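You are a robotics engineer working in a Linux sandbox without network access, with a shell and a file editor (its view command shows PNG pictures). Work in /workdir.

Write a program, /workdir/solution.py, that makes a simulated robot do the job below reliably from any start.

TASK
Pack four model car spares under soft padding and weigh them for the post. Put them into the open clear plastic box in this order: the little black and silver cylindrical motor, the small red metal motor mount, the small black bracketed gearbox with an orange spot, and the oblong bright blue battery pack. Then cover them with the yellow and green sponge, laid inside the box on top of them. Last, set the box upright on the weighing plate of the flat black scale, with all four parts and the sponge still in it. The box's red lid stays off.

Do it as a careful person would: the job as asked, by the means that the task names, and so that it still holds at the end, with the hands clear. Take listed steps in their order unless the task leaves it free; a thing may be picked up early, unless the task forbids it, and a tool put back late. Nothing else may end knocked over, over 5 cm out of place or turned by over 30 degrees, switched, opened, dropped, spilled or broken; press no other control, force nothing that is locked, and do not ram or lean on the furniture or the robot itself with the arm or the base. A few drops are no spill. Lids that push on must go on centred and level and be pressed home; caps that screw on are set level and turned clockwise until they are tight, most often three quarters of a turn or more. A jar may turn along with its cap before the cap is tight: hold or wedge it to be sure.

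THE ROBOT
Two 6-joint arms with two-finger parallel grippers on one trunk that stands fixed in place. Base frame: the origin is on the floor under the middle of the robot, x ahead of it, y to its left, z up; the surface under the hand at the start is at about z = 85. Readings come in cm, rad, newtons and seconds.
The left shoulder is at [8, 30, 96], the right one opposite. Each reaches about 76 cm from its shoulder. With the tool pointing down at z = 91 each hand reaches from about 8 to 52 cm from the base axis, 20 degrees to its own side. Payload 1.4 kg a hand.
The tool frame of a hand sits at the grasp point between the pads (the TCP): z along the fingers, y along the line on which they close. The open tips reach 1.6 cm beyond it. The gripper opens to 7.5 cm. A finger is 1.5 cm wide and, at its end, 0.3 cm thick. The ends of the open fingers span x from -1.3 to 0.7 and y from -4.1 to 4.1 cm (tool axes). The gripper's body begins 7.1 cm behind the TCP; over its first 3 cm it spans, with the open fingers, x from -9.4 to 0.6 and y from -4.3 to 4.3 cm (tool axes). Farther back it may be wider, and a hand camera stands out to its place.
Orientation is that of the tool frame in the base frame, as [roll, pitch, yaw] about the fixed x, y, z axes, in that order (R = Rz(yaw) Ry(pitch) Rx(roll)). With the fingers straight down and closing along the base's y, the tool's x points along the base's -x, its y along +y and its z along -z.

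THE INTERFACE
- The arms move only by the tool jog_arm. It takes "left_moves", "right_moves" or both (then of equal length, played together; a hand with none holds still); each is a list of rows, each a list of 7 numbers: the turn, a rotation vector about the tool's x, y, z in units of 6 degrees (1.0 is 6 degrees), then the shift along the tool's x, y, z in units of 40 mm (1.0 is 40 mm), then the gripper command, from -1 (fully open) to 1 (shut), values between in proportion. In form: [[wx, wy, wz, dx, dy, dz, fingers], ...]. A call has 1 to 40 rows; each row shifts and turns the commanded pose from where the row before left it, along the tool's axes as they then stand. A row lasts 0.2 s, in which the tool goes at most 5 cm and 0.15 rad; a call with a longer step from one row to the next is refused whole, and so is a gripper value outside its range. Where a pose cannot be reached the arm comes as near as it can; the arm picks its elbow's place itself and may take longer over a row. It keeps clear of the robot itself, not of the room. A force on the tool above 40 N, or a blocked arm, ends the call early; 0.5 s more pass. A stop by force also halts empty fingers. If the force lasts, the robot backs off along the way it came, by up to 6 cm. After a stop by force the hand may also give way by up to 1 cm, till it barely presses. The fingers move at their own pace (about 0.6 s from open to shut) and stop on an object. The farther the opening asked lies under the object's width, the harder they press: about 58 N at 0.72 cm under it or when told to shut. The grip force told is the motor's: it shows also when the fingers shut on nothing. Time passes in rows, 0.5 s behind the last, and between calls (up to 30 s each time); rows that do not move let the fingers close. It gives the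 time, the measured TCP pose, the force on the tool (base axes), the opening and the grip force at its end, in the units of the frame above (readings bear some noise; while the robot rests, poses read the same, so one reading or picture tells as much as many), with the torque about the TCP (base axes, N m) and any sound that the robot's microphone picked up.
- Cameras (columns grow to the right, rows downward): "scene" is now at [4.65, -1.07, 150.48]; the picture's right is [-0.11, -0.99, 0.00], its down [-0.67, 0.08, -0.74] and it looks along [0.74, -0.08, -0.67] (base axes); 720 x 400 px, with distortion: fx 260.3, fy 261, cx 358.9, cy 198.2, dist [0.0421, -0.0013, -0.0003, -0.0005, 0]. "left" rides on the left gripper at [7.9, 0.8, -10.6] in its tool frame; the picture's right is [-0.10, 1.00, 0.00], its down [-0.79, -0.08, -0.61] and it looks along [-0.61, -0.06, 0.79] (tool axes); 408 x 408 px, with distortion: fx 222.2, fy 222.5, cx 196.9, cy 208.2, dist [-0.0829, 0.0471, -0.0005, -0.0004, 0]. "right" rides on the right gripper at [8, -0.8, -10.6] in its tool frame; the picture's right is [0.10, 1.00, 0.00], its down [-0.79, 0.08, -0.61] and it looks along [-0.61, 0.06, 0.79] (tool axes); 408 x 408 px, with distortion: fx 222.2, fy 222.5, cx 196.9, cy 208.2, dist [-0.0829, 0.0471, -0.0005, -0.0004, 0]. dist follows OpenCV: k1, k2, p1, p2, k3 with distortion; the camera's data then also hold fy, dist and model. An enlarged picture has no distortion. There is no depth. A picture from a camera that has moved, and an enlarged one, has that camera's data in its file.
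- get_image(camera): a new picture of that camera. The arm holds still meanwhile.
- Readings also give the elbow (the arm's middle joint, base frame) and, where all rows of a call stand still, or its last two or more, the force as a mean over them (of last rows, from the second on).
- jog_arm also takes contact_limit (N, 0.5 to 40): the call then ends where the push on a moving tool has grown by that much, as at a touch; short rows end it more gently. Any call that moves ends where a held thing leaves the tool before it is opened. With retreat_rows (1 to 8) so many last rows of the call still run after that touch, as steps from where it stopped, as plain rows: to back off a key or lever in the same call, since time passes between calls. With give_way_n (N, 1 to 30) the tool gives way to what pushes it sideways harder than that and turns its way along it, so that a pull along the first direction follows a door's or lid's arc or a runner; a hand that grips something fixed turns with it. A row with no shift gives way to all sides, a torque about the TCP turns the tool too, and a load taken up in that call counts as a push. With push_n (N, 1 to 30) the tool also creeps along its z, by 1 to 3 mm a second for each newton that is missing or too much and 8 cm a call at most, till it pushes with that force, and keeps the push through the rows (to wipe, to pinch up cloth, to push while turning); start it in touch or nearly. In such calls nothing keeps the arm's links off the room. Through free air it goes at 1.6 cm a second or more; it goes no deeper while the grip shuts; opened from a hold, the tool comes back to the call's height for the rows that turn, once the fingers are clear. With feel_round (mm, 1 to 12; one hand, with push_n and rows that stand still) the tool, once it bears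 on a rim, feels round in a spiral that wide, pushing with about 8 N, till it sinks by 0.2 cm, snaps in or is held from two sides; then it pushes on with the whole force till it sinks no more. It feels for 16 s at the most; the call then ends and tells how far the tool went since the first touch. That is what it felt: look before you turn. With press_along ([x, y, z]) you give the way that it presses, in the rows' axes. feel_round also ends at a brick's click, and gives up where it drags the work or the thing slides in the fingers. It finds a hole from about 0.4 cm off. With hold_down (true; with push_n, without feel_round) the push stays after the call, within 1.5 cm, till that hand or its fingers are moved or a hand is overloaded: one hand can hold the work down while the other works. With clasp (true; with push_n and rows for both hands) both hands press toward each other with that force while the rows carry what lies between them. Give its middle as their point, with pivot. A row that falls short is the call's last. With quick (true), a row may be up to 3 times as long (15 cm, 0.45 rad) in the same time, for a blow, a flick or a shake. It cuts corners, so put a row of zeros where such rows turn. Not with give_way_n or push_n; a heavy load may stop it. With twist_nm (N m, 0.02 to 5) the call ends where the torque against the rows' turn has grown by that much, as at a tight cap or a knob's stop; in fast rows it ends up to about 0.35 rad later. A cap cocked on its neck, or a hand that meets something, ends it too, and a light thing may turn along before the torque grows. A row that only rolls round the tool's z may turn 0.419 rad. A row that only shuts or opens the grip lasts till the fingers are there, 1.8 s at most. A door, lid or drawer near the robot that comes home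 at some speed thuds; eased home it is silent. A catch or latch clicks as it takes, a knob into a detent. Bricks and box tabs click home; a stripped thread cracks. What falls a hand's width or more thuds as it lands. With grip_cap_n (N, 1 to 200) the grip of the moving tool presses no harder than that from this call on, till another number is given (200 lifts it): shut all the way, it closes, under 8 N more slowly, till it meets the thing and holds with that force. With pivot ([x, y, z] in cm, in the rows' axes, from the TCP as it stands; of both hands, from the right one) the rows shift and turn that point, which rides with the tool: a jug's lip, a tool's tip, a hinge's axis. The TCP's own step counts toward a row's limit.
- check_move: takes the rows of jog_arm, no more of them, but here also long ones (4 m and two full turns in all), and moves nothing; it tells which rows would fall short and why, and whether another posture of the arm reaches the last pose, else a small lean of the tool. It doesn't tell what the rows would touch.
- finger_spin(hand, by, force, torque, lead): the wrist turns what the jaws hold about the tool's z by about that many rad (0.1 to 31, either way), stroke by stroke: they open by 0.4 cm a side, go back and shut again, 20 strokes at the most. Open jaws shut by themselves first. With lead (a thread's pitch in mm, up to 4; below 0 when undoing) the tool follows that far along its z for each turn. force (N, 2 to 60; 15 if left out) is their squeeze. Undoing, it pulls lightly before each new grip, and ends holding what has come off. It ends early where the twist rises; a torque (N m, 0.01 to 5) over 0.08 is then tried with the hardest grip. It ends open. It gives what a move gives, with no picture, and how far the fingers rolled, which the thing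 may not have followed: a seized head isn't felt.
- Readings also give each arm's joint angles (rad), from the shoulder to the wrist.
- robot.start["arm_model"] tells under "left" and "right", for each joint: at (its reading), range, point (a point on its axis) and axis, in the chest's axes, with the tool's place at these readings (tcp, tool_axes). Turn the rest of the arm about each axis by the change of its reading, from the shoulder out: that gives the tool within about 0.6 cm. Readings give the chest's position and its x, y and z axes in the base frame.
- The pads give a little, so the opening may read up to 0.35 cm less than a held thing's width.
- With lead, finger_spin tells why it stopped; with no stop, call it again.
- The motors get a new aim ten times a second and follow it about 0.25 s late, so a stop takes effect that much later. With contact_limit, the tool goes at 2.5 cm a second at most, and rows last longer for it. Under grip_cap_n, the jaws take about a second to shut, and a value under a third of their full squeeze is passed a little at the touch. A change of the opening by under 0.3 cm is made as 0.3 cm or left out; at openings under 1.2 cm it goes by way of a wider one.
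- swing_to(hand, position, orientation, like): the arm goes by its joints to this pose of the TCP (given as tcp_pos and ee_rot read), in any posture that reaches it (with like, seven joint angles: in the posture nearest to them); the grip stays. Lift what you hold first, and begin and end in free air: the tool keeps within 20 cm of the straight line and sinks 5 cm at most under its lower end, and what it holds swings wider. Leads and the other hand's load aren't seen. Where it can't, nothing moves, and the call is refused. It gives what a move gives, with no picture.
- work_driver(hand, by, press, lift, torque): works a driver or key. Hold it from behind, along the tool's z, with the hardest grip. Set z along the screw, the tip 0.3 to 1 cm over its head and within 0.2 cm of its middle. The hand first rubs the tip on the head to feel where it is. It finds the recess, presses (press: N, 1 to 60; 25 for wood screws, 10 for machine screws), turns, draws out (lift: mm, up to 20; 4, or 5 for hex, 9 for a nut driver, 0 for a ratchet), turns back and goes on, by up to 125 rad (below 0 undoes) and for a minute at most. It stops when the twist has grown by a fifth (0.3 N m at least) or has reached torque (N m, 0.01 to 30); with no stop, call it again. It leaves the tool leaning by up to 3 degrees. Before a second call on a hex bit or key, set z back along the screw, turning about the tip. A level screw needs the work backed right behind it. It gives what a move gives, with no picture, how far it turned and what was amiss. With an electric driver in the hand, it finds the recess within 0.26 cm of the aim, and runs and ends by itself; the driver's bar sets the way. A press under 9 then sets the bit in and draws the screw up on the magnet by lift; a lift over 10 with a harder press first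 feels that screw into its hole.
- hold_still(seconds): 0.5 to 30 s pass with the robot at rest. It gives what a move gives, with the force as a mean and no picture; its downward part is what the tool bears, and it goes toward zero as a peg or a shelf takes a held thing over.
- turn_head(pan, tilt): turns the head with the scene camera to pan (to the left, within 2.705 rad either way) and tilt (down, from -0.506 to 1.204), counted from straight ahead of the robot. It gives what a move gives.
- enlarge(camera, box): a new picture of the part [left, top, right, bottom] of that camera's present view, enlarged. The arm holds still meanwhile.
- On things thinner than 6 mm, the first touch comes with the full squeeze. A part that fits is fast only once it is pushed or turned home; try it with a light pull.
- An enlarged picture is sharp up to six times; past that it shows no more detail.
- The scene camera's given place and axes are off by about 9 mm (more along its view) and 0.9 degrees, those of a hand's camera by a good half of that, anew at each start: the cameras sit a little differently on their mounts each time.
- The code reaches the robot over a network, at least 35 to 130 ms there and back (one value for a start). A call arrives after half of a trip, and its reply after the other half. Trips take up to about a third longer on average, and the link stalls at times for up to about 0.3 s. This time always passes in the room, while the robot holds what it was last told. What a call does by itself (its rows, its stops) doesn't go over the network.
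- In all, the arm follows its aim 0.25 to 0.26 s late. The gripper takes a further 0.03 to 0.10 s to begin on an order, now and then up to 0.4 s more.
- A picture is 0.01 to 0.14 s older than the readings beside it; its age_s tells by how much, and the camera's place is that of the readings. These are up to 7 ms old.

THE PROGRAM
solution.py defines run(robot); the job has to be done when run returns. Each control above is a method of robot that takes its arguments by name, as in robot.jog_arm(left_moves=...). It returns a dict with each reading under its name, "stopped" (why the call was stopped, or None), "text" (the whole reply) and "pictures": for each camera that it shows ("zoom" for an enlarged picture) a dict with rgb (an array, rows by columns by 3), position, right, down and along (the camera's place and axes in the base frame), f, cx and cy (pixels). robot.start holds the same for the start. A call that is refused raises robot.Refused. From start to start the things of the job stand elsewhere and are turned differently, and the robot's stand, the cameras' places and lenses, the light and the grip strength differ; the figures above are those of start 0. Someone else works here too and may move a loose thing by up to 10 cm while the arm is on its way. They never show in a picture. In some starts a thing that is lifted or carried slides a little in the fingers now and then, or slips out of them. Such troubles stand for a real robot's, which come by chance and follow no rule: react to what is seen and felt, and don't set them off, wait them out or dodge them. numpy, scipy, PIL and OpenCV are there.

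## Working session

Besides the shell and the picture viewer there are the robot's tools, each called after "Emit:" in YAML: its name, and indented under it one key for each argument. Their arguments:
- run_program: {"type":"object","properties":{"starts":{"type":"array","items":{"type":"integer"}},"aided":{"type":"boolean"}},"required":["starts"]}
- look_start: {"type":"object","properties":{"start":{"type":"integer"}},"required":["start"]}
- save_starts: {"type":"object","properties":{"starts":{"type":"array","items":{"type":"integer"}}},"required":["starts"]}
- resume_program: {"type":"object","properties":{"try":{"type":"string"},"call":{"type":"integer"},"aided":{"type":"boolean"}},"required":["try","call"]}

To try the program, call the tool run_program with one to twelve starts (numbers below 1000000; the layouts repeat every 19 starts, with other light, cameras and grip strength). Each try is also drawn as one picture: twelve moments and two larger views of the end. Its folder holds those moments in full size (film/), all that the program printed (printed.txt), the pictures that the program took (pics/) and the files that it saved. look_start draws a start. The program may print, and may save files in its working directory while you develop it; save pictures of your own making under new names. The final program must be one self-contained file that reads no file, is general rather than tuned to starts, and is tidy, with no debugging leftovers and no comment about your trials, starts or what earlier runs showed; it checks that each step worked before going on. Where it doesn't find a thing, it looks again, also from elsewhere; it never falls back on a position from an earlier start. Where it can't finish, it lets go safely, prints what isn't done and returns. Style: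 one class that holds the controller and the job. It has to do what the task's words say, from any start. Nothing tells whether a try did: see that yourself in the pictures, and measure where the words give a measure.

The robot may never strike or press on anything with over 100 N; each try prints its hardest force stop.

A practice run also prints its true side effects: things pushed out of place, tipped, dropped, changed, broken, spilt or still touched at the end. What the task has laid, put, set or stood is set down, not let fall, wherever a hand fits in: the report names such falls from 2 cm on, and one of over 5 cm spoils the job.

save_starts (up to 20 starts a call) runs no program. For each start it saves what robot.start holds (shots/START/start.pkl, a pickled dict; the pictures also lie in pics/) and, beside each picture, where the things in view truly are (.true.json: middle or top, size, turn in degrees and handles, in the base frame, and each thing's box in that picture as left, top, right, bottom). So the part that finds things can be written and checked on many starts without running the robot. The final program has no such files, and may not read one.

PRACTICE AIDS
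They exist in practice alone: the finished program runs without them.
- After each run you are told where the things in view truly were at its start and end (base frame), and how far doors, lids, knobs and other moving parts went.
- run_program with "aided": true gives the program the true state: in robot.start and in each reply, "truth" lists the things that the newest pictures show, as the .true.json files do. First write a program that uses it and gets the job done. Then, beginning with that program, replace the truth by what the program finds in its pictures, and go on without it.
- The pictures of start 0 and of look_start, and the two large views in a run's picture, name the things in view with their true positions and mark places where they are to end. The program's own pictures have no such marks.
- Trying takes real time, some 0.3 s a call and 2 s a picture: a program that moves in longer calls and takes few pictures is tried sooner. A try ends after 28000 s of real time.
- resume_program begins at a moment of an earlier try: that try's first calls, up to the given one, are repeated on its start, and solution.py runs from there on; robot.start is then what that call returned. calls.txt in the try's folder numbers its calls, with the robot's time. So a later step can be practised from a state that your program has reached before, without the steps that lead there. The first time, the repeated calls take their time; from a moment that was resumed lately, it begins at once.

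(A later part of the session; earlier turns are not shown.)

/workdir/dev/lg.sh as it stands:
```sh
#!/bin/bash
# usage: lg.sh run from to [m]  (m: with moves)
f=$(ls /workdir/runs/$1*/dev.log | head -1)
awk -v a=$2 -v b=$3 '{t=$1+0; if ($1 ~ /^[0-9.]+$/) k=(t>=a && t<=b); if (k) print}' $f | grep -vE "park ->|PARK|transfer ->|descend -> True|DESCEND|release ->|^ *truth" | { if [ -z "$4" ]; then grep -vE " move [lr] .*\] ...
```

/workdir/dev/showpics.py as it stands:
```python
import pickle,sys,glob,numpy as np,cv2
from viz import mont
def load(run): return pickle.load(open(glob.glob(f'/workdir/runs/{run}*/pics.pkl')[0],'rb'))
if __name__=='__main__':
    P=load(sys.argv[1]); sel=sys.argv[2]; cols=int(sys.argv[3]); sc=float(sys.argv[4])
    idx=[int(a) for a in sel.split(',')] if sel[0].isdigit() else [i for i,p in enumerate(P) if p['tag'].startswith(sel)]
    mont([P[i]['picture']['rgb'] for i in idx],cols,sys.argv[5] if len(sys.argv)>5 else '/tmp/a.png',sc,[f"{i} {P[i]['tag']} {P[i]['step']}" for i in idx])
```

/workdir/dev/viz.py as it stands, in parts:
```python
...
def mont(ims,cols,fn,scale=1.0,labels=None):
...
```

Emit:
run_program:
  starts: [10,14,1,0]
  aided: true

```text
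start 10: the program ran to its end; ended at 466 s after 259 calls; force stops 0; side effects: none; picture: runs/010_start10/film.png
truly, at the start (base frame, cm): brushless motor middle [39.8, 10.4, 85.8], turned 44.0 degrees; food box middle [51.7, -6.3, 88.0], turned -48.0 degrees; motor mount middle [59.8, 17.5, 85.5], turned 120.0 degrees; small bracketed gearbox middle [50.7, 7.8, 85.6], turned -45.0 degrees; small battery pack middle [51.6, 23.2, 85.5], turned 117.0 degrees; sponge middle [74.7, -18.0, 86.6]; scale pan top [66.6, 3.0, 86.8], turned 135.0 degrees; pickup body shell middle [69.6, 35.0, 88.8], turned -45.0 degrees; scale middle [67.9, 4.2, 85.9], turned 135.0 degrees
truly, at the end (base frame, cm): food box middle [51.4, -5.5, 88.0], turned -50.0 degrees; motor mount middle [48.4, -4.9, 85.9], turned 27.0 degrees; small battery pack middle [53.5, -9.5, 85.9], turned 94.0 degrees; sponge middle [51.0, -5.4, 88.3]; scale pan top [66.6, 3.0, 86.8], turned 135.0 degrees
truly, parts that move: scale tare button slides from 0 (shut) to 2 (open) mm: -0 at the start, -0 to -0 on the way, -0 at the end; throttle stick turns from 0 (shut) to 25 (open) degrees: 0 at the start, 0 to 0 on the way, 0 at the end; radio power switch slides from 0 (shut) to 10 (open) mm: 0 at the start, 0 to 0 on the way, 0 at the end; steering stick turns from 0 (shut) to 25 (open) degrees: -0 at the start, -0 to -0 on the way, -0 at the end; front right wheel turns from 0 (shut) to 360 (open) degrees: -0 at the start, -0 to -0 on the way, -0 at the end
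Not done: box (the scale is not to be seen while the box is held over it).

start 14: the program ran to its end; ended at 388 s after 195 calls; force stops 0; side effects: none; picture: runs/010_start14/film.png
truly, at the start (base frame, cm): brushless motor middle [43.3, 12.7, 85.8], turned 22.0 degrees; food box middle [54.7, -9.1, 88.0], turned -53.0 degrees; motor mount middle [53.9, 22.7, 85.5], turned -35.0 degrees; small bracketed gearbox middle [47.1, 8.3, 85.6], turned 28.0 degrees; small battery pack middle [47.7, 16.3, 85.5], turned -166.0 degrees; sponge middle [76.7, -24.9, 86.6]; scale pan top [66.6, 3.0, 86.8], turned 135.0 degrees; pickup body shell middle [69.6, 35.0, 88.8], turned -45.0 degrees; scale middle [67.9, 4.2, 85.9], turned 135.0 degrees
truly, at the end (base frame, cm): brushless motor middle [54.0, -3.6, 86.2], turned 38.0 degrees; food box middle [52.7, -6.2, 88.0], turned -54.0 degrees; motor mount middle [51.4, -4.9, 85.9], turned -146.0 degrees; small bracketed gearbox middle [54.9, -7.1, 86.0], turned 22.0 degrees; small battery pack middle [56.2, -8.5, 86.6], turned 139.0 degrees; sponge middle [72.4, -20.9, 86.6]; scale pan top [66.6, 3.0, 86.8], turned 135.0 degrees
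truly, parts that move: scale tare button slides from 0 (shut) to 2 (open) mm: -0 at the start, -0 to -0 on the way, -0 at the end; throttle stick turns from 0 (shut) to 25 (open) degrees: 0 at the start, 0 to 0 on the way, 0 at the end; radio power switch slides from 0 (shut) to 10 (open) mm: 0 at the start, 0 to 0 on the way, 0 at the end; front right wheel turns from 0 (shut) to 360 (open) degrees: -0 at the start, -0 to -0 on the way, -0 at the end; steering stick turns from 0 (shut) to 25 (open) degrees: -0 at the start, -0 to -0 on the way, -0 at the end
Not done: sponge, box (the sponge is not to be seen).

start 1: the program ran to its end; ended at 379 s after 214 calls; force stops 0; side effects: none; picture: runs/010_start1/film.png
truly, at the start (base frame, cm): brushless motor middle [49.7, 31.8, 85.8], turned 88.0 degrees; food box middle [51.8, 6.4, 88.0], turned -89.0 degrees; motor mount middle [68.2, 17.6, 85.5], turned 68.0 degrees; small bracketed gearbox middle [62.7, 18.4, 85.6], turned -153.0 degrees; small battery pack middle [58.1, 31.3, 85.5], turned -63.0 degrees; sponge middle [59.7, -24.6, 86.6]; scale pan top [69.2, 5.0, 86.8], turned 90.0 degrees
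truly, at the end (base frame, cm): brushless motor middle [71.9, 8.7, 88.0], turned 86.0 degrees; food box middle [70.1, 5.4, 89.8], turned -96.0 degrees; motor mount middle [69.9, 8.7, 87.7], turned 87.0 degrees; small bracketed gearbox middle [68.9, 5.3, 87.8], turned 177.0 degrees; small battery pack middle [69.0, 2.1, 87.7], turned -16.0 degrees; sponge middle [69.8, 4.4, 90.1]; scale pan top [69.2, 5.0, 86.8], turned 90.0 degrees
truly, parts that move: scale tare button slides from 0 (shut) to 2 (open) mm: -0 at the start, -0 to -0 on the way, -0 at the end; front right wheel turns from 0 (shut) to 360 (open) degrees: -0 at the start, -0 to -0 on the way, -0 at the end; front left wheel turns from 0 (shut) to 360 (open) degrees: -0 at the start, -0 to -0 on the way, -0 at the end; battery strap turns from 0 (shut) to 180 (open) degrees: 180 at the start, 180 to 180 on the way, 180 at the end; steering tie rod turns from 0 (shut) to 30 (open) degrees: -0 at the start, -0 to -0 on the way, -0 at the end; radio power switch slides from 0 (shut) to 10 (open) mm: 0 at the start, 0 to 0 on the way, 0 at the end; steering stick turns from 0 (shut) to 25 (open) degrees: -0 at the start, -0 to -0 on the way, -0 at the end; throttle stick turns from 0 (shut) to 25 (open) degrees: 0 at the start, 0 to 0 on the way, 0 at the end

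start 0: the program ran to its end; ended at 321 s after 188 calls; force stops 0; side effects: none; picture: runs/010_start0/film.png
truly, at the start (base frame, cm): brushless motor middle [39.8, 16.2, 85.8], turned 22.0 degrees; food box middle [45.0, 0.0, 88.0], turned -90.0 degrees; motor mount middle [50.1, 17.5, 85.5], turned -106.0 degrees; small bracketed gearbox middle [66.3, 19.0, 85.6], turned -36.0 degrees; small battery pack middle [61.4, 25.8, 85.5], turned -133.0 degrees; sponge middle [49.2, -14.7, 86.6]; scale pan top [59.2, 0.0, 86.8], turned 90.0 degrees; scale middle [61.0, 0.0, 85.9], turned 90.0 degrees; scale tare button middle [69.6, 5.5, 86.9], slid to -0.0 (shut 0.0, open 0.2); front right wheel middle [73.1, -53.0, 96.6], turned to -0.0 degrees (shut 0.0, open 360.0)
truly, at the end (base frame, cm): brushless motor middle [60.2, 3.1, 88.0], turned 80.0 degrees; food box middle [59.3, -0.2, 89.8], turned -87.0 degrees; motor mount middle [58.0, 2.8, 87.7], turned -84.0 degrees; sponge middle [59.4, -1.3, 90.1]; scale pan top [59.2, 0.0, 86.8], turned 90.0 degrees
truly, parts that move: scale tare button slides from 0 (shut) to 2 (open) mm: -0 at the start, -0 to -0 on the way, -0 at the end; front right wheel turns from 0 (shut) to 360 (open) degrees: -0 at the start, -0 to -0 on the way, -0 at the end; throttle stick turns from 0 (shut) to 25 (open) degrees: 0 at the start, 0 to 0 on the way, 0 at the end; radio power switch slides from 0 (shut) to 10 (open) mm: 0 at the start, 0 to 0 on the way, 0 at the end; steering stick turns from 0 (shut) to 25 (open) degrees: -0 at the start, -0 to -0 on the way, -0 at the end; battery strap turns from 0 (shut) to 180 (open) degrees: 180 at the start, 180 to 180 on the way, 180 at the end; front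 left wheel turns from 0 (shut) to 360 (open) degrees: -0 at the start, -0 to -0 on the way, -0 at the end
```

```bash
cd /workdir/dev; grep -n "TRANSFER" ../runs/010_start14/dev.log; ./lg.sh 010_start14 165 400 | grep -vE "pic |bias|viewpoint|register" | head -90
```

```text
59:  43.9 TRANSFER motor
122:  92.6 TRANSFER mount
189: 148.7 TRANSFER gearbox
252: 197.2 TRANSFER battery
320: 247.8 TRANSFER sponge
 172.3 fingers 0.0 {'grip_cap_n': 25.0} -> w1.82 grip 20.6 pose [46.73 8.06 86.72 | 48 31 -0] F [-2. -1. 2.] 
 175.0 pick -> True
 175.0 PUT right
 175.0 AIM right
 178.7 fit_box 1.50 -> (53.80,-8.36 y-49 s0.59)
 178.7 refit box OK
 178.7 aim -> [54.29 -8.45 87.27 | 41 31 -0]
 184.8 RELEASE right [54.29 -8.45 87.27 | 41 31 -0]
 186.2 fingers 2.8 {} -> w2.81 grip 0.1 pose [54.45 -8.43 87.21 | 41 30 -1] F [1. 1. 2.] 
 190.8 fingers 7.5 {} -> w7.45 grip 0.0 pose [52.55 -9.93 94.99 | 41 31 -0] F [ 3. 1. -0.] 
 190.8 put -> (0.42,0.84,0.5 y180 s0.00)
 197.2 fit_box 1.50 -> (53.80,-8.29 y-49 s0.70)
 197.2 fit_box 1.00 -> (53.80,-8.29 y-49 s0.70)
 197.2 find_scale -> (68.94,4.69 y46 s0.88)
 197.2 find_sponge -> (76.63,-24.63 y68 s0.72)
 197.2 survey box:(53.80,-8.29 y-49 s0.70) scale:(68.94,4.69 y46 s0.88) sponge:(76.63,-24.63 y68 s0.72) battery:(47.85,16.16 y12 s0.94 sh0.27) 
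 197.2 IS_PLACED gearbox (0.42,0.84,0.5 y180 s0.00)
 197.2 find_packed gearbox -> (1.06,0.74,0.4 y79 s0.80)
 197.2 is_placed -> True
 197.2 TRANSFER battery
 197.2 IS_PLACED battery None
 197.2 is_placed -> False
 197.2 plan_transfer battery -> <cost 5.7 [47.10 16.00 86.75 | 372 35 0] left>
 197.2 PICK battery <cost 5.7 [47.10 16.00 86.75 | 372 35 0] left>
 205.7 fit_small battery -> (47.95,16.16 y12 s0.75 sh0.66)
 205.7 refit battery OK
 215.5 fingers 0.0 {'grip_cap_n': 25.0} -> w2.20 grip 21.9 pose [47.62 15.68 86.88 | 13 35 -1] F [-2. 1. 5.] 
 218.2 pick -> True
 218.2 PUT left
 218.2 AIM left
 223.3 fit_box 1.50 -> (54.02,-8.36 y-49 s0.47)
 223.3 refit box OK
 225.9 aim -> [55.44 -8.99 87.67 | -19 42 -7]
 233.0 descend -> False
 233.0 RELEASE left [55.44 -8.99 87.67 | -19 42 -7]
 234.5 fingers 2.8 {} -> w2.81 grip 0.1 pose [55.51 -8.94 88.02 | -19 43 -8] F [-6. 3. 3.] 
 239.4 fingers 7.5 {} -> w7.45 grip 0.0 pose [52.74 -7.53 95.47 | -19 42 -7] F [-1. 1. -1.] 
 239.4 put -> (2.86,0.96,1.6 y29 s0.00)
 247.8 fit_box 1.50 -> (52.87,-7.43 y-49 s0.72)
 247.8 fit_box 1.00 -> (52.87,-7.43 y-49 s0.72)
 247.8 find_scale -> (68.94,4.69 y46 s0.87)
 247.8 find_sponge -> (76.99,-24.76 y68 s0.72)
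 247.8 survey box:(52.87,-7.43 y-49 s0.72) scale:(68.94,4.69 y46 s0.87) sponge:(76.99,-24.76 y68 s0.72) 
 247.8 IS_PLACED battery (2.86,0.96,1.6 y29 s0.00)
 247.8 find_packed battery -> (4.79,1.89,0.4 y184 s0.73)
 247.8 is_placed -> True
 247.8 TRANSFER sponge
 247.8 IS_PLACED sponge None
 247.8 is_placed -> False
 247.8 plan_transfer sponge -> None
 247.8 DRAW_NEARER sponge
 247.8 plan_drag sponge -> <cost 5.5 [74.57 -25.54 89.18 | 4 58 -0] right>
 275.1 draw_nearer -> None
 275.1 fit_box 1.50 -> (52.87,-7.36 y-51 s0.73)
 275.1 fit_box 1.00 -> (52.87,-7.36 y-51 s0.73)
 275.1 find_scale -> (68.94,4.69 y46 s0.87)
 275.1 find_sponge -> (75.71,-23.56 y70 s0.86)
 275.1 survey box:(52.87,-7.36 y-51 s0.73) scale:(68.94,4.69 y46 s0.87) sponge:(75.71,-23.56 y70 s0.86) 
 275.1 IS_PLACED sponge None
 275.1 is_placed -> False
 275.1 plan_transfer sponge -> None
 275.1 DRAW_NEARER sponge
 275.1 plan_drag sponge -> <cost 6.1 [74.18 -24.73 89.18 | 5 58 -0] right>
 290.2 move r [74.18 -24.73 87.18 | 5 58 0] err [ 2.21 -0.83 4.51] [-0.3 8.4 -1.1] w3.15 F [6. 0. 2.] stopped in row 6 (right hand): the arm was blocked; the commanded po
 303.4 draw_nearer -> None
 303.4 fit_box 1.50 -> (52.80,-6.14 y-53 s0.77)
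 303.4 fit_box 1.00 -> (52.80,-6.14 y-54 s0.77)
 303.4 find_scale -> (67.56,4.06 y46 s0.92)
 303.4 find_sponge -> None
 303.4 survey box:(52.80,-6.14 y-54 s0.77) scale:(67.56,4.06 y46 s0.92) 
 303.4 IS_PLACED sponge None
 303.4 find_cover -> None
 303.4 is_placed -> False
 303.4 SEARCH sponge
 310.0 find_sponge -> None
 322.9 find_sponge -> None
 333.1 find_sponge -> None
 341.7 find_sponge -> None
 351.0 find_sponge -> None
 361.9 find_sponge -> None
 371.7 find_sponge -> None
 381.0 find_sponge -> None
 388.1 LET_GO
 388.1 let_go -> None
 388.1 END cpu 42
```

View /workdir/runs/010_start14/film.png

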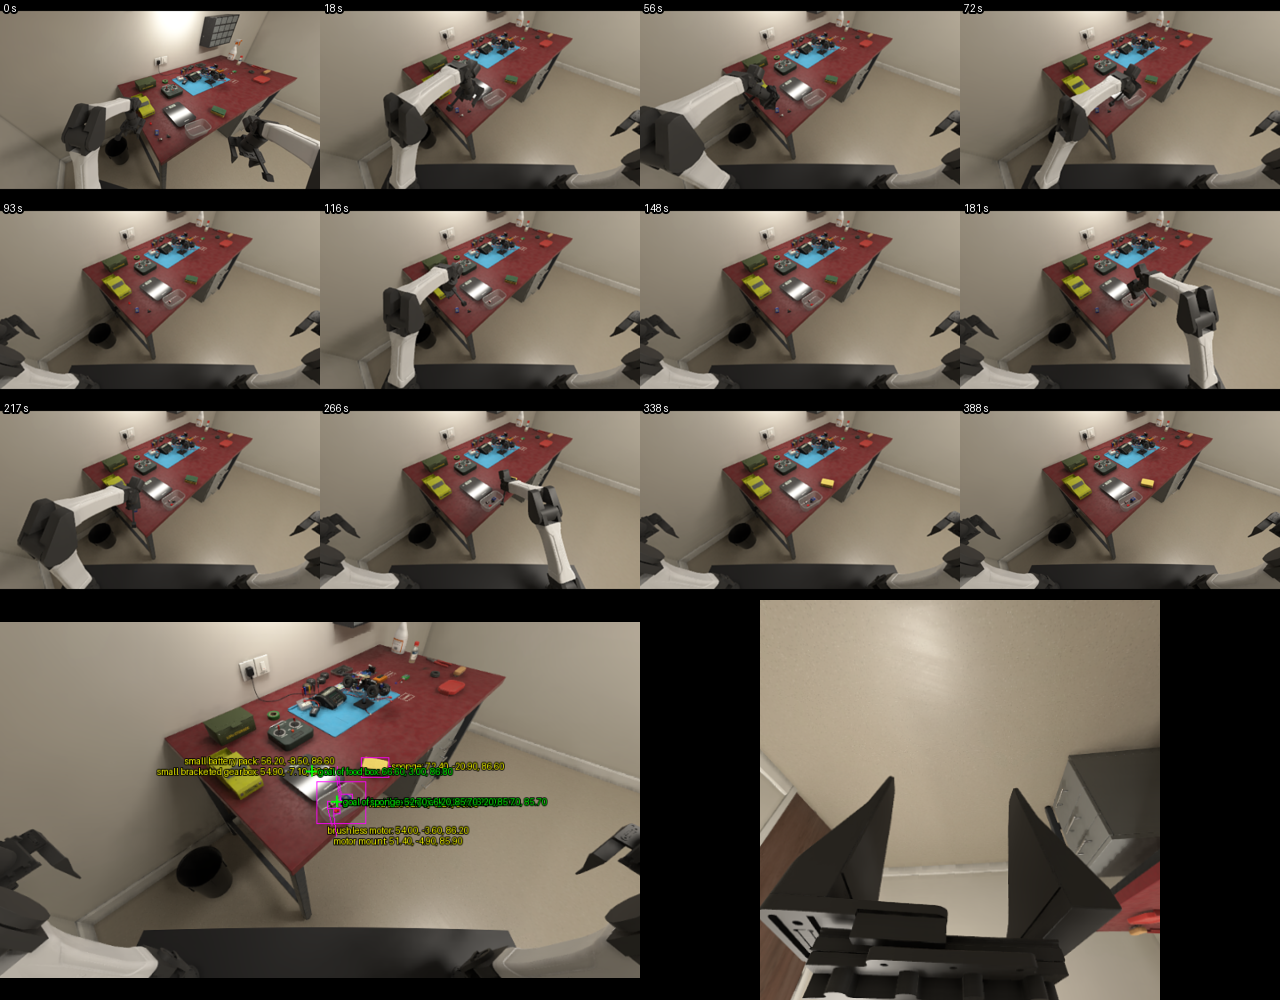

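```bash
cd /workdir/dev; ./lg.sh 010_start14 223 240 m | grep -E "move|bias"; echo; ./lg.sh 010_start14 248 304 m | grep -E "move|bias|regis"; echo;  ./lg.sh 010_start10 235 470 m | grep -E "TRANSFER|plan_|DRAW|find_sp|refit|find_scale|descend|PICK|fingers|put ->|find_cover" | head -50
```

```text
 223.3 move l [45.91 -5.61 98.50 | -19 35 0] err [-0.06 -0.03 0.19] [-0.4 0.3 0. ] w2.20 F [-7. 7. -3.] 
 223.3 bias [-0.33 -0.37 0.6 ] [-1.86 1.63 1. ]
 224.9 move l [52.43 -7.18 98.08 | -19 42 -7] err [-0.49 -0.11 -0.37] [-0.3 -1. 0.5] w2.20 F [-3. 2. 1.] 
 225.9 move l [52.82 -7.49 95.07 | -19 42 -7] err [ 0.11 -0.32 0.12] [-0. 0.3 -0.2] w2.20 F [ 2. -3. 3.] 
 228.3 move l [54.38 -8.38 90.67 | -19 42 -7] err [ 0.03 0.12 -0.11] [-0.1 -0.1 -0. ] w2.20 F [-8. 6. -1.] 
 229.5 move l [54.94 -8.70 89.07 | -19 42 -7] err [ 0.03 -0. 0.11] [-0.1 -0.1 0.1] w2.20 F [-7. 7. -0.] 
 230.7 move l [55.44 -8.99 87.67 | -19 42 -7] err [ 0.34 -0.37 1.25] [ 0.5 1.5 -0.7] w2.20 F [-6. 3. 2.] 
 231.8 move l [55.44 -8.99 87.67 | -19 42 -7] err [ 0.75 -0.65 1.19] [ 1. 3. -1.7] w2.20 F [ 5. -6. 6.] 
 233.0 move l [55.44 -8.99 87.67 | -19 42 -7] err [ 0.64 -0.5 1.12] [ 0.8 2.5 -1.4] w2.20 F [-3. 1. 4.] 
 236.5 move l [52.82 -7.49 95.07 | -19 42 -7] err [-0.47 0.81 -4.04] [-1.6 -5.5 2.3] w2.81 F [ 4. -3. -1.] 
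 237.8 move l [52.82 -7.49 95.07 | -19 42 -7] err [ 0.03 -0.01 0.33] [ 0.3 -0.1 0.3] w2.81 F [ 5. -4. 1.] 

 253.7 move r [59.19 -26.07 98.50 | 4 35 0] err [-0.41 -0.21 0.24] [-0.4 -0.3 0. ] w7.45 F [-12. -1. -6.] 
 253.7 register -> <n74 rot [ 0.05 -0.2 -0.03] shift [-0.12 -0.29 0.41]>
 253.7 bias [-0.21 0.01 0.92] [-2.57 -0.07 -2.66]
 256.2 move r [72.31 -25.70 96.00 | 4 58 0] err [0.36 0.2 0.52] [0. 0.7 0. ] w3.46 F [-9. -1. -1.] 
 257.2 move r [72.81 -25.67 92.68 | 4 58 -0] err [ 0.13 -0.04 0.36] [-0.2 0.5 0.1] w3.15 F [-4. 0. 1.] 
 258.5 move r [74.57 -25.54 90.38 | 4 58 0] err [-0.3 0.04 -0.52] [-0.1 -0.8 0.1] w3.15 F [-11. -1. -1.] 
 259.3 move r [74.57 -25.54 90.38 | 4 58 0] err [ 0.07 0.05 -0.24] [ 0.1 -0.1 0. ] w3.15 F [11. 0. 1.] 
 260.6 move r [74.57 -25.54 87.18 | 4 58 0] err [0.64 0.01 2.2 ] [ 0. 2.6 -0.1] w3.15 F [ 2. -0. 4.] 
 265.8 move r [67.01 -19.72 89.38 | -26 58 0] err [-0.39 -0.39 -2.56] [ 2.4 -1.8 -2.7] w3.15 F [ 4. -0. -1.] 
 267.1 move r [66.62 -20.12 90.32 | -23 56 -3] err [-0.53 -0.01 -1.01] [ 1.6 -1.4 -1.9] w3.15 F [-0. -0. -3.] 
 268.1 move r [66.62 -20.12 90.32 | -23 56 -3] err [-0.28 0.06 -0.3 ] [ 0.5 -0.6 -0.5] w3.15 F [-0. -1. -2.] 
 269.3 move r [66.34 -20.06 97.50 | -23 55 -3] err [ 0.12 0.06 -0.13] [-0.5 0.2 0.5] w7.45 F [ 4. 0. -1.] 
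 275.1 move r [22.00 -55.00 101.00 | -57 10 0] err [ 0.35 -0.07 -0.16] [-0.2 0.6 1.9] w7.45 F [-0. 2. -1.] 
 280.5 move r [57.94 -25.20 98.50 | 5 35 0] err [-0.64 -0.1 0.58] [-0.1 -0.2 0.2] w7.45 F [-5. -1. -0.] 
 281.3 move r [57.94 -25.20 98.50 | 5 35 0] err [ 0.1 0.02 -0.09] [-0. -0.1 0.2] w7.45 F [ 0. -2. 0.] 
 281.3 register -> <n74 rot [0.14 0.1 0.05] shift [ 0.03 -0.08 -0.05]>
 281.3 bias [-0.18 -0.07 0.88] [-2.49 0.08 -2.62]
 283.3 move r [72.42 -24.89 96.00 | 5 58 0] err [0.19 0.38 0.4 ] [-0.1 0.9 -0.2] w4.26 F [11. 2. 3.] 
 284.8 move r [72.42 -24.89 92.68 | 5 58 -0] err [ 0.19 -0.11 0.1 ] [0. 0.3 0. ] w3.15 F [-0. 0. 0.] 
 286.1 move r [74.18 -24.73 90.38 | 5 58 0] err [ 0.38 -0.04 1.92] [ 0.5 2.3 -0.6] w3.15 F [2. 0. 3.] 
 287.0 move r [74.18 -24.73 90.38 | 5 58 0] err [ 0.68 -0.18 1.43] [ 0. 2.6 -0.4] w3.15 F [-5. -1. 4.] 
 288.0 move r [74.18 -24.73 90.38 | 5 58 0] err [ 0.56 -0.14 1.08] [-0.1 2.4 -0.2] w3.15 F [4. 0. 5.] 
 290.2 move r [74.18 -24.73 87.18 | 5 58 0] err [ 2.21 -0.83 4.51] [-0.3 8.4 -1.1] w3.15 F [6. 0. 2.] stopped in row 6 (right hand): the arm was blocked; the commanded po
 295.4 move r [66.31 -19.31 91.70 | -25 58 0] err [-1.14 -0.16 -1.98] [ 4.1 -4. -3.8] w3.15 F [ 3. 0. -1.] 
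 296.7 move r [65.17 -19.47 93.22 | -21 54 -4] err [-0.09 0.26 -0.2 ] [ 0.1 -0.3 -0. ] w3.15 F [-4. -2. -3.] 
 297.7 move r [65.08 -19.21 97.50 | -21 53 -4] err [-0.06 -0.01 -0.11] [-0.1 -0.1 -0.1] w7.49 F [ 1. 0. -1.] 
 303.4 move r [22.00 -55.00 101.00 | -57 10 0] err [ 0.09 -0.04 0.11] [-0.3 0.2 1.1] w7.49 F [ 2. -2. -1.] 

 236.3 fingers 7.5 {} -> w7.45 grip 0.0 pose [51.93 -6.04 95.69 | -59 37 6] F [-3. 1. -2.] 
 236.3 put -> (4.85,0.14,1.6 y530 s0.00)
 244.4 find_scale -> (68.83,4.86 y43 s0.90)
 244.4 find_sponge -> (75.07,-17.92 y111 s0.86)
 244.4 TRANSFER sponge
 244.4 plan_transfer sponge -> None
 244.4 DRAW_NEARER sponge
 244.4 plan_drag sponge -> <cost 2.7 [73.93 -18.12 89.18 | 10 58 0] right>
 280.4 find_scale -> (68.83,4.86 y43 s0.90)
 280.4 find_sponge -> (62.33,-14.47 y170 s0.94)
 280.4 plan_transfer sponge -> <cost 7.3 [63.03 -14.75 89.03 | 350 35 6] right>
 280.4 PICK sponge <cost 7.3 [63.03 -14.75 89.03 | 350 35 6] right>
 287.6 refit sponge OK
 299.9 fingers 0.0 {'grip_cap_n': 8.0} -> w3.45 grip 5.0 pose [63.27 -14.93 89.13 | -11 35 6] F [-2. 0. 0.] 
 306.3 refit box MOVED
 314.0 refit box MOVED
 321.4 refit box MOVED
 329.6 refit box OK
 337.7 fingers 6.2 {} -> w6.22 grip 0.3 pose [50.91 -6.26 91.88 | -51 35 6] F [ 0. 0. -0.] 
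 342.6 fingers 7.5 {} -> w7.50 grip 0.1 pose [49.50 -5.05 97.27 | -51 35 6] F [0. 0. 0.] 
 342.6 put -> (0.09,0.11,2.8 y180 s0.00)
 348.4 find_scale -> (68.83,4.86 y43 s0.90)
 348.4 find_sponge -> None
 348.4 find_cover -> (-0.30,0.11,1.8 y-4 s0.92)
 348.4 TRANSFER box
 348.4 plan_transfer box -> <cost 1.1 [45.29 0.34 90.04 | 46 55 -8] left>
 348.4 PICK box <cost 1.1 [45.29 0.34 90.04 | 46 55 -8] left>
 356.5 refit box OK
 367.4 fingers 0.0 {'grip_cap_n': 200.0} -> w0.85 grip 53.8 pose [45.52 0.21 90.30 | 46 55 -9] F [-2. 3. 1.] 
 374.2 refit scale MOVED
 379.6 find_scale -> None
 385.1 refit scale MOVED
 390.5 find_scale -> None
 396.0 refit scale MOVED
 401.1 find_scale -> None
 406.6 refit scale MOVED
 411.9 find_scale -> None
 417.5 refit scale MOVED
 422.9 find_scale -> None
 428.4 refit scale MOVED
 433.7 find_scale -> None
 439.2 refit scale MOVED
 444.4 find_scale -> None
 451.3 descend -> False
 453.8 fingers 2.0 {} -> w1.95 grip 0.0 pose [45.70 -0.07 90.94 | 49 55 -11] F [-0. 0. 0.] 
 457.4 fingers 7.5 {} -> w7.45 grip 0.0 pose [43.74 -0.29 94.29 | 43 55 -5] F [-2. 5. -2.] 
```

```bash
cd /workdir/dev; ./lg.sh 010_start10 300 331 | grep -E "fit_box|viewp|regis"; for r in 010_start1/ 010_start0; do grep -B4 "refit box" ../runs/$r/dev.log | grep fit_box | awk '{print $1,$(NF-1)}' | tr '\n' ' '; echo; done; python - <<'E'
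import sys; sys.path.insert(0,'/workdir/dev')
from showpics import *
I=[]
for r in ('010_start10','010_start1/','010_start0'):
    P=pickle.load(open(f'/workdir/runs/{r}/pics.pkl','rb')); 
    I+=[p for p in P if p['tag'].endswith('H') and p['step']=='sponge'][:1]+[p for p in P if p['tag']=='zoom60'][:1]
I=I[::2]+I[1::2]
mont([cv2.resize(p['picture']['rgb'],(500,408)) if p['tag']=='zoom60' else np.pad(p['picture']['rgb'],[(0,0),(0,92),(0,0)]) for p in I],3,'/tmp/a.png',0.9,[str(p['time']) for p in I])
E
```

```text
 302.8 viewpoint -> <cost 0.5 [45.10 -1.99 98.50 | -31 30 0] >
 306.3 register -> <n37 rot [-0.04 0.12 -0.19] shift [ 0.13 -0.04 0.06]>
 306.3 fit_box 1.50 -> (50.62,-5.54 y-50 s0.11)
 310.1 fit_box 1.50 -> (50.48,-5.25 y-50 s0.75)
 310.1 fit_box 1.00 -> (50.48,-5.25 y-50 s0.75)
 310.1 viewpoint -> <cost 0.5 [44.95 -1.94 98.50 | -31 30 0] >
 314.0 register -> <n42 rot [-0.08 0.21 -0.17] shift [-0.06 0.01 0.02]>
 314.0 fit_box 1.50 -> (52.27,-7.39 y-50 s0.19)
 317.7 fit_box 1.50 -> (50.48,-5.25 y-50 s0.74)
 317.7 fit_box 1.00 -> (50.48,-5.25 y-50 s0.74)
 317.7 viewpoint -> <cost 0.5 [44.95 -1.94 98.50 | -31 30 0] >
 321.4 register -> <n40 rot [ 0.04 -0.02 -0.11] shift [-0.06 0.03 0.11]>
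 321.4 fit_box 1.50 -> (48.70,-4.25 y-50 s0.14)
 325.4 fit_box 1.50 -> (50.48,-5.25 y-50 s0.74)
 325.4 fit_box 1.00 -> (50.48,-5.25 y-50 s0.74)
 325.4 viewpoint -> <cost 0.0 [49.55 -4.91 97.33 | -51 35 6] >
 329.6 register -> None
 329.6 fit_box 1.50 -> (50.34,-5.46 y-50 s0.46)
68.2 s0.51) 119.3 s0.47) 195.6 s0.45) 250.4 s0.50) 296.5 s0.35) 306.5 s0.38) 340.6 s0.57) 
63.2 s0.61) 111.0 s0.66) 155.4 s0.52) 215.0 s0.59) 266.0 s0.78) 290.9 s0.54) 
```

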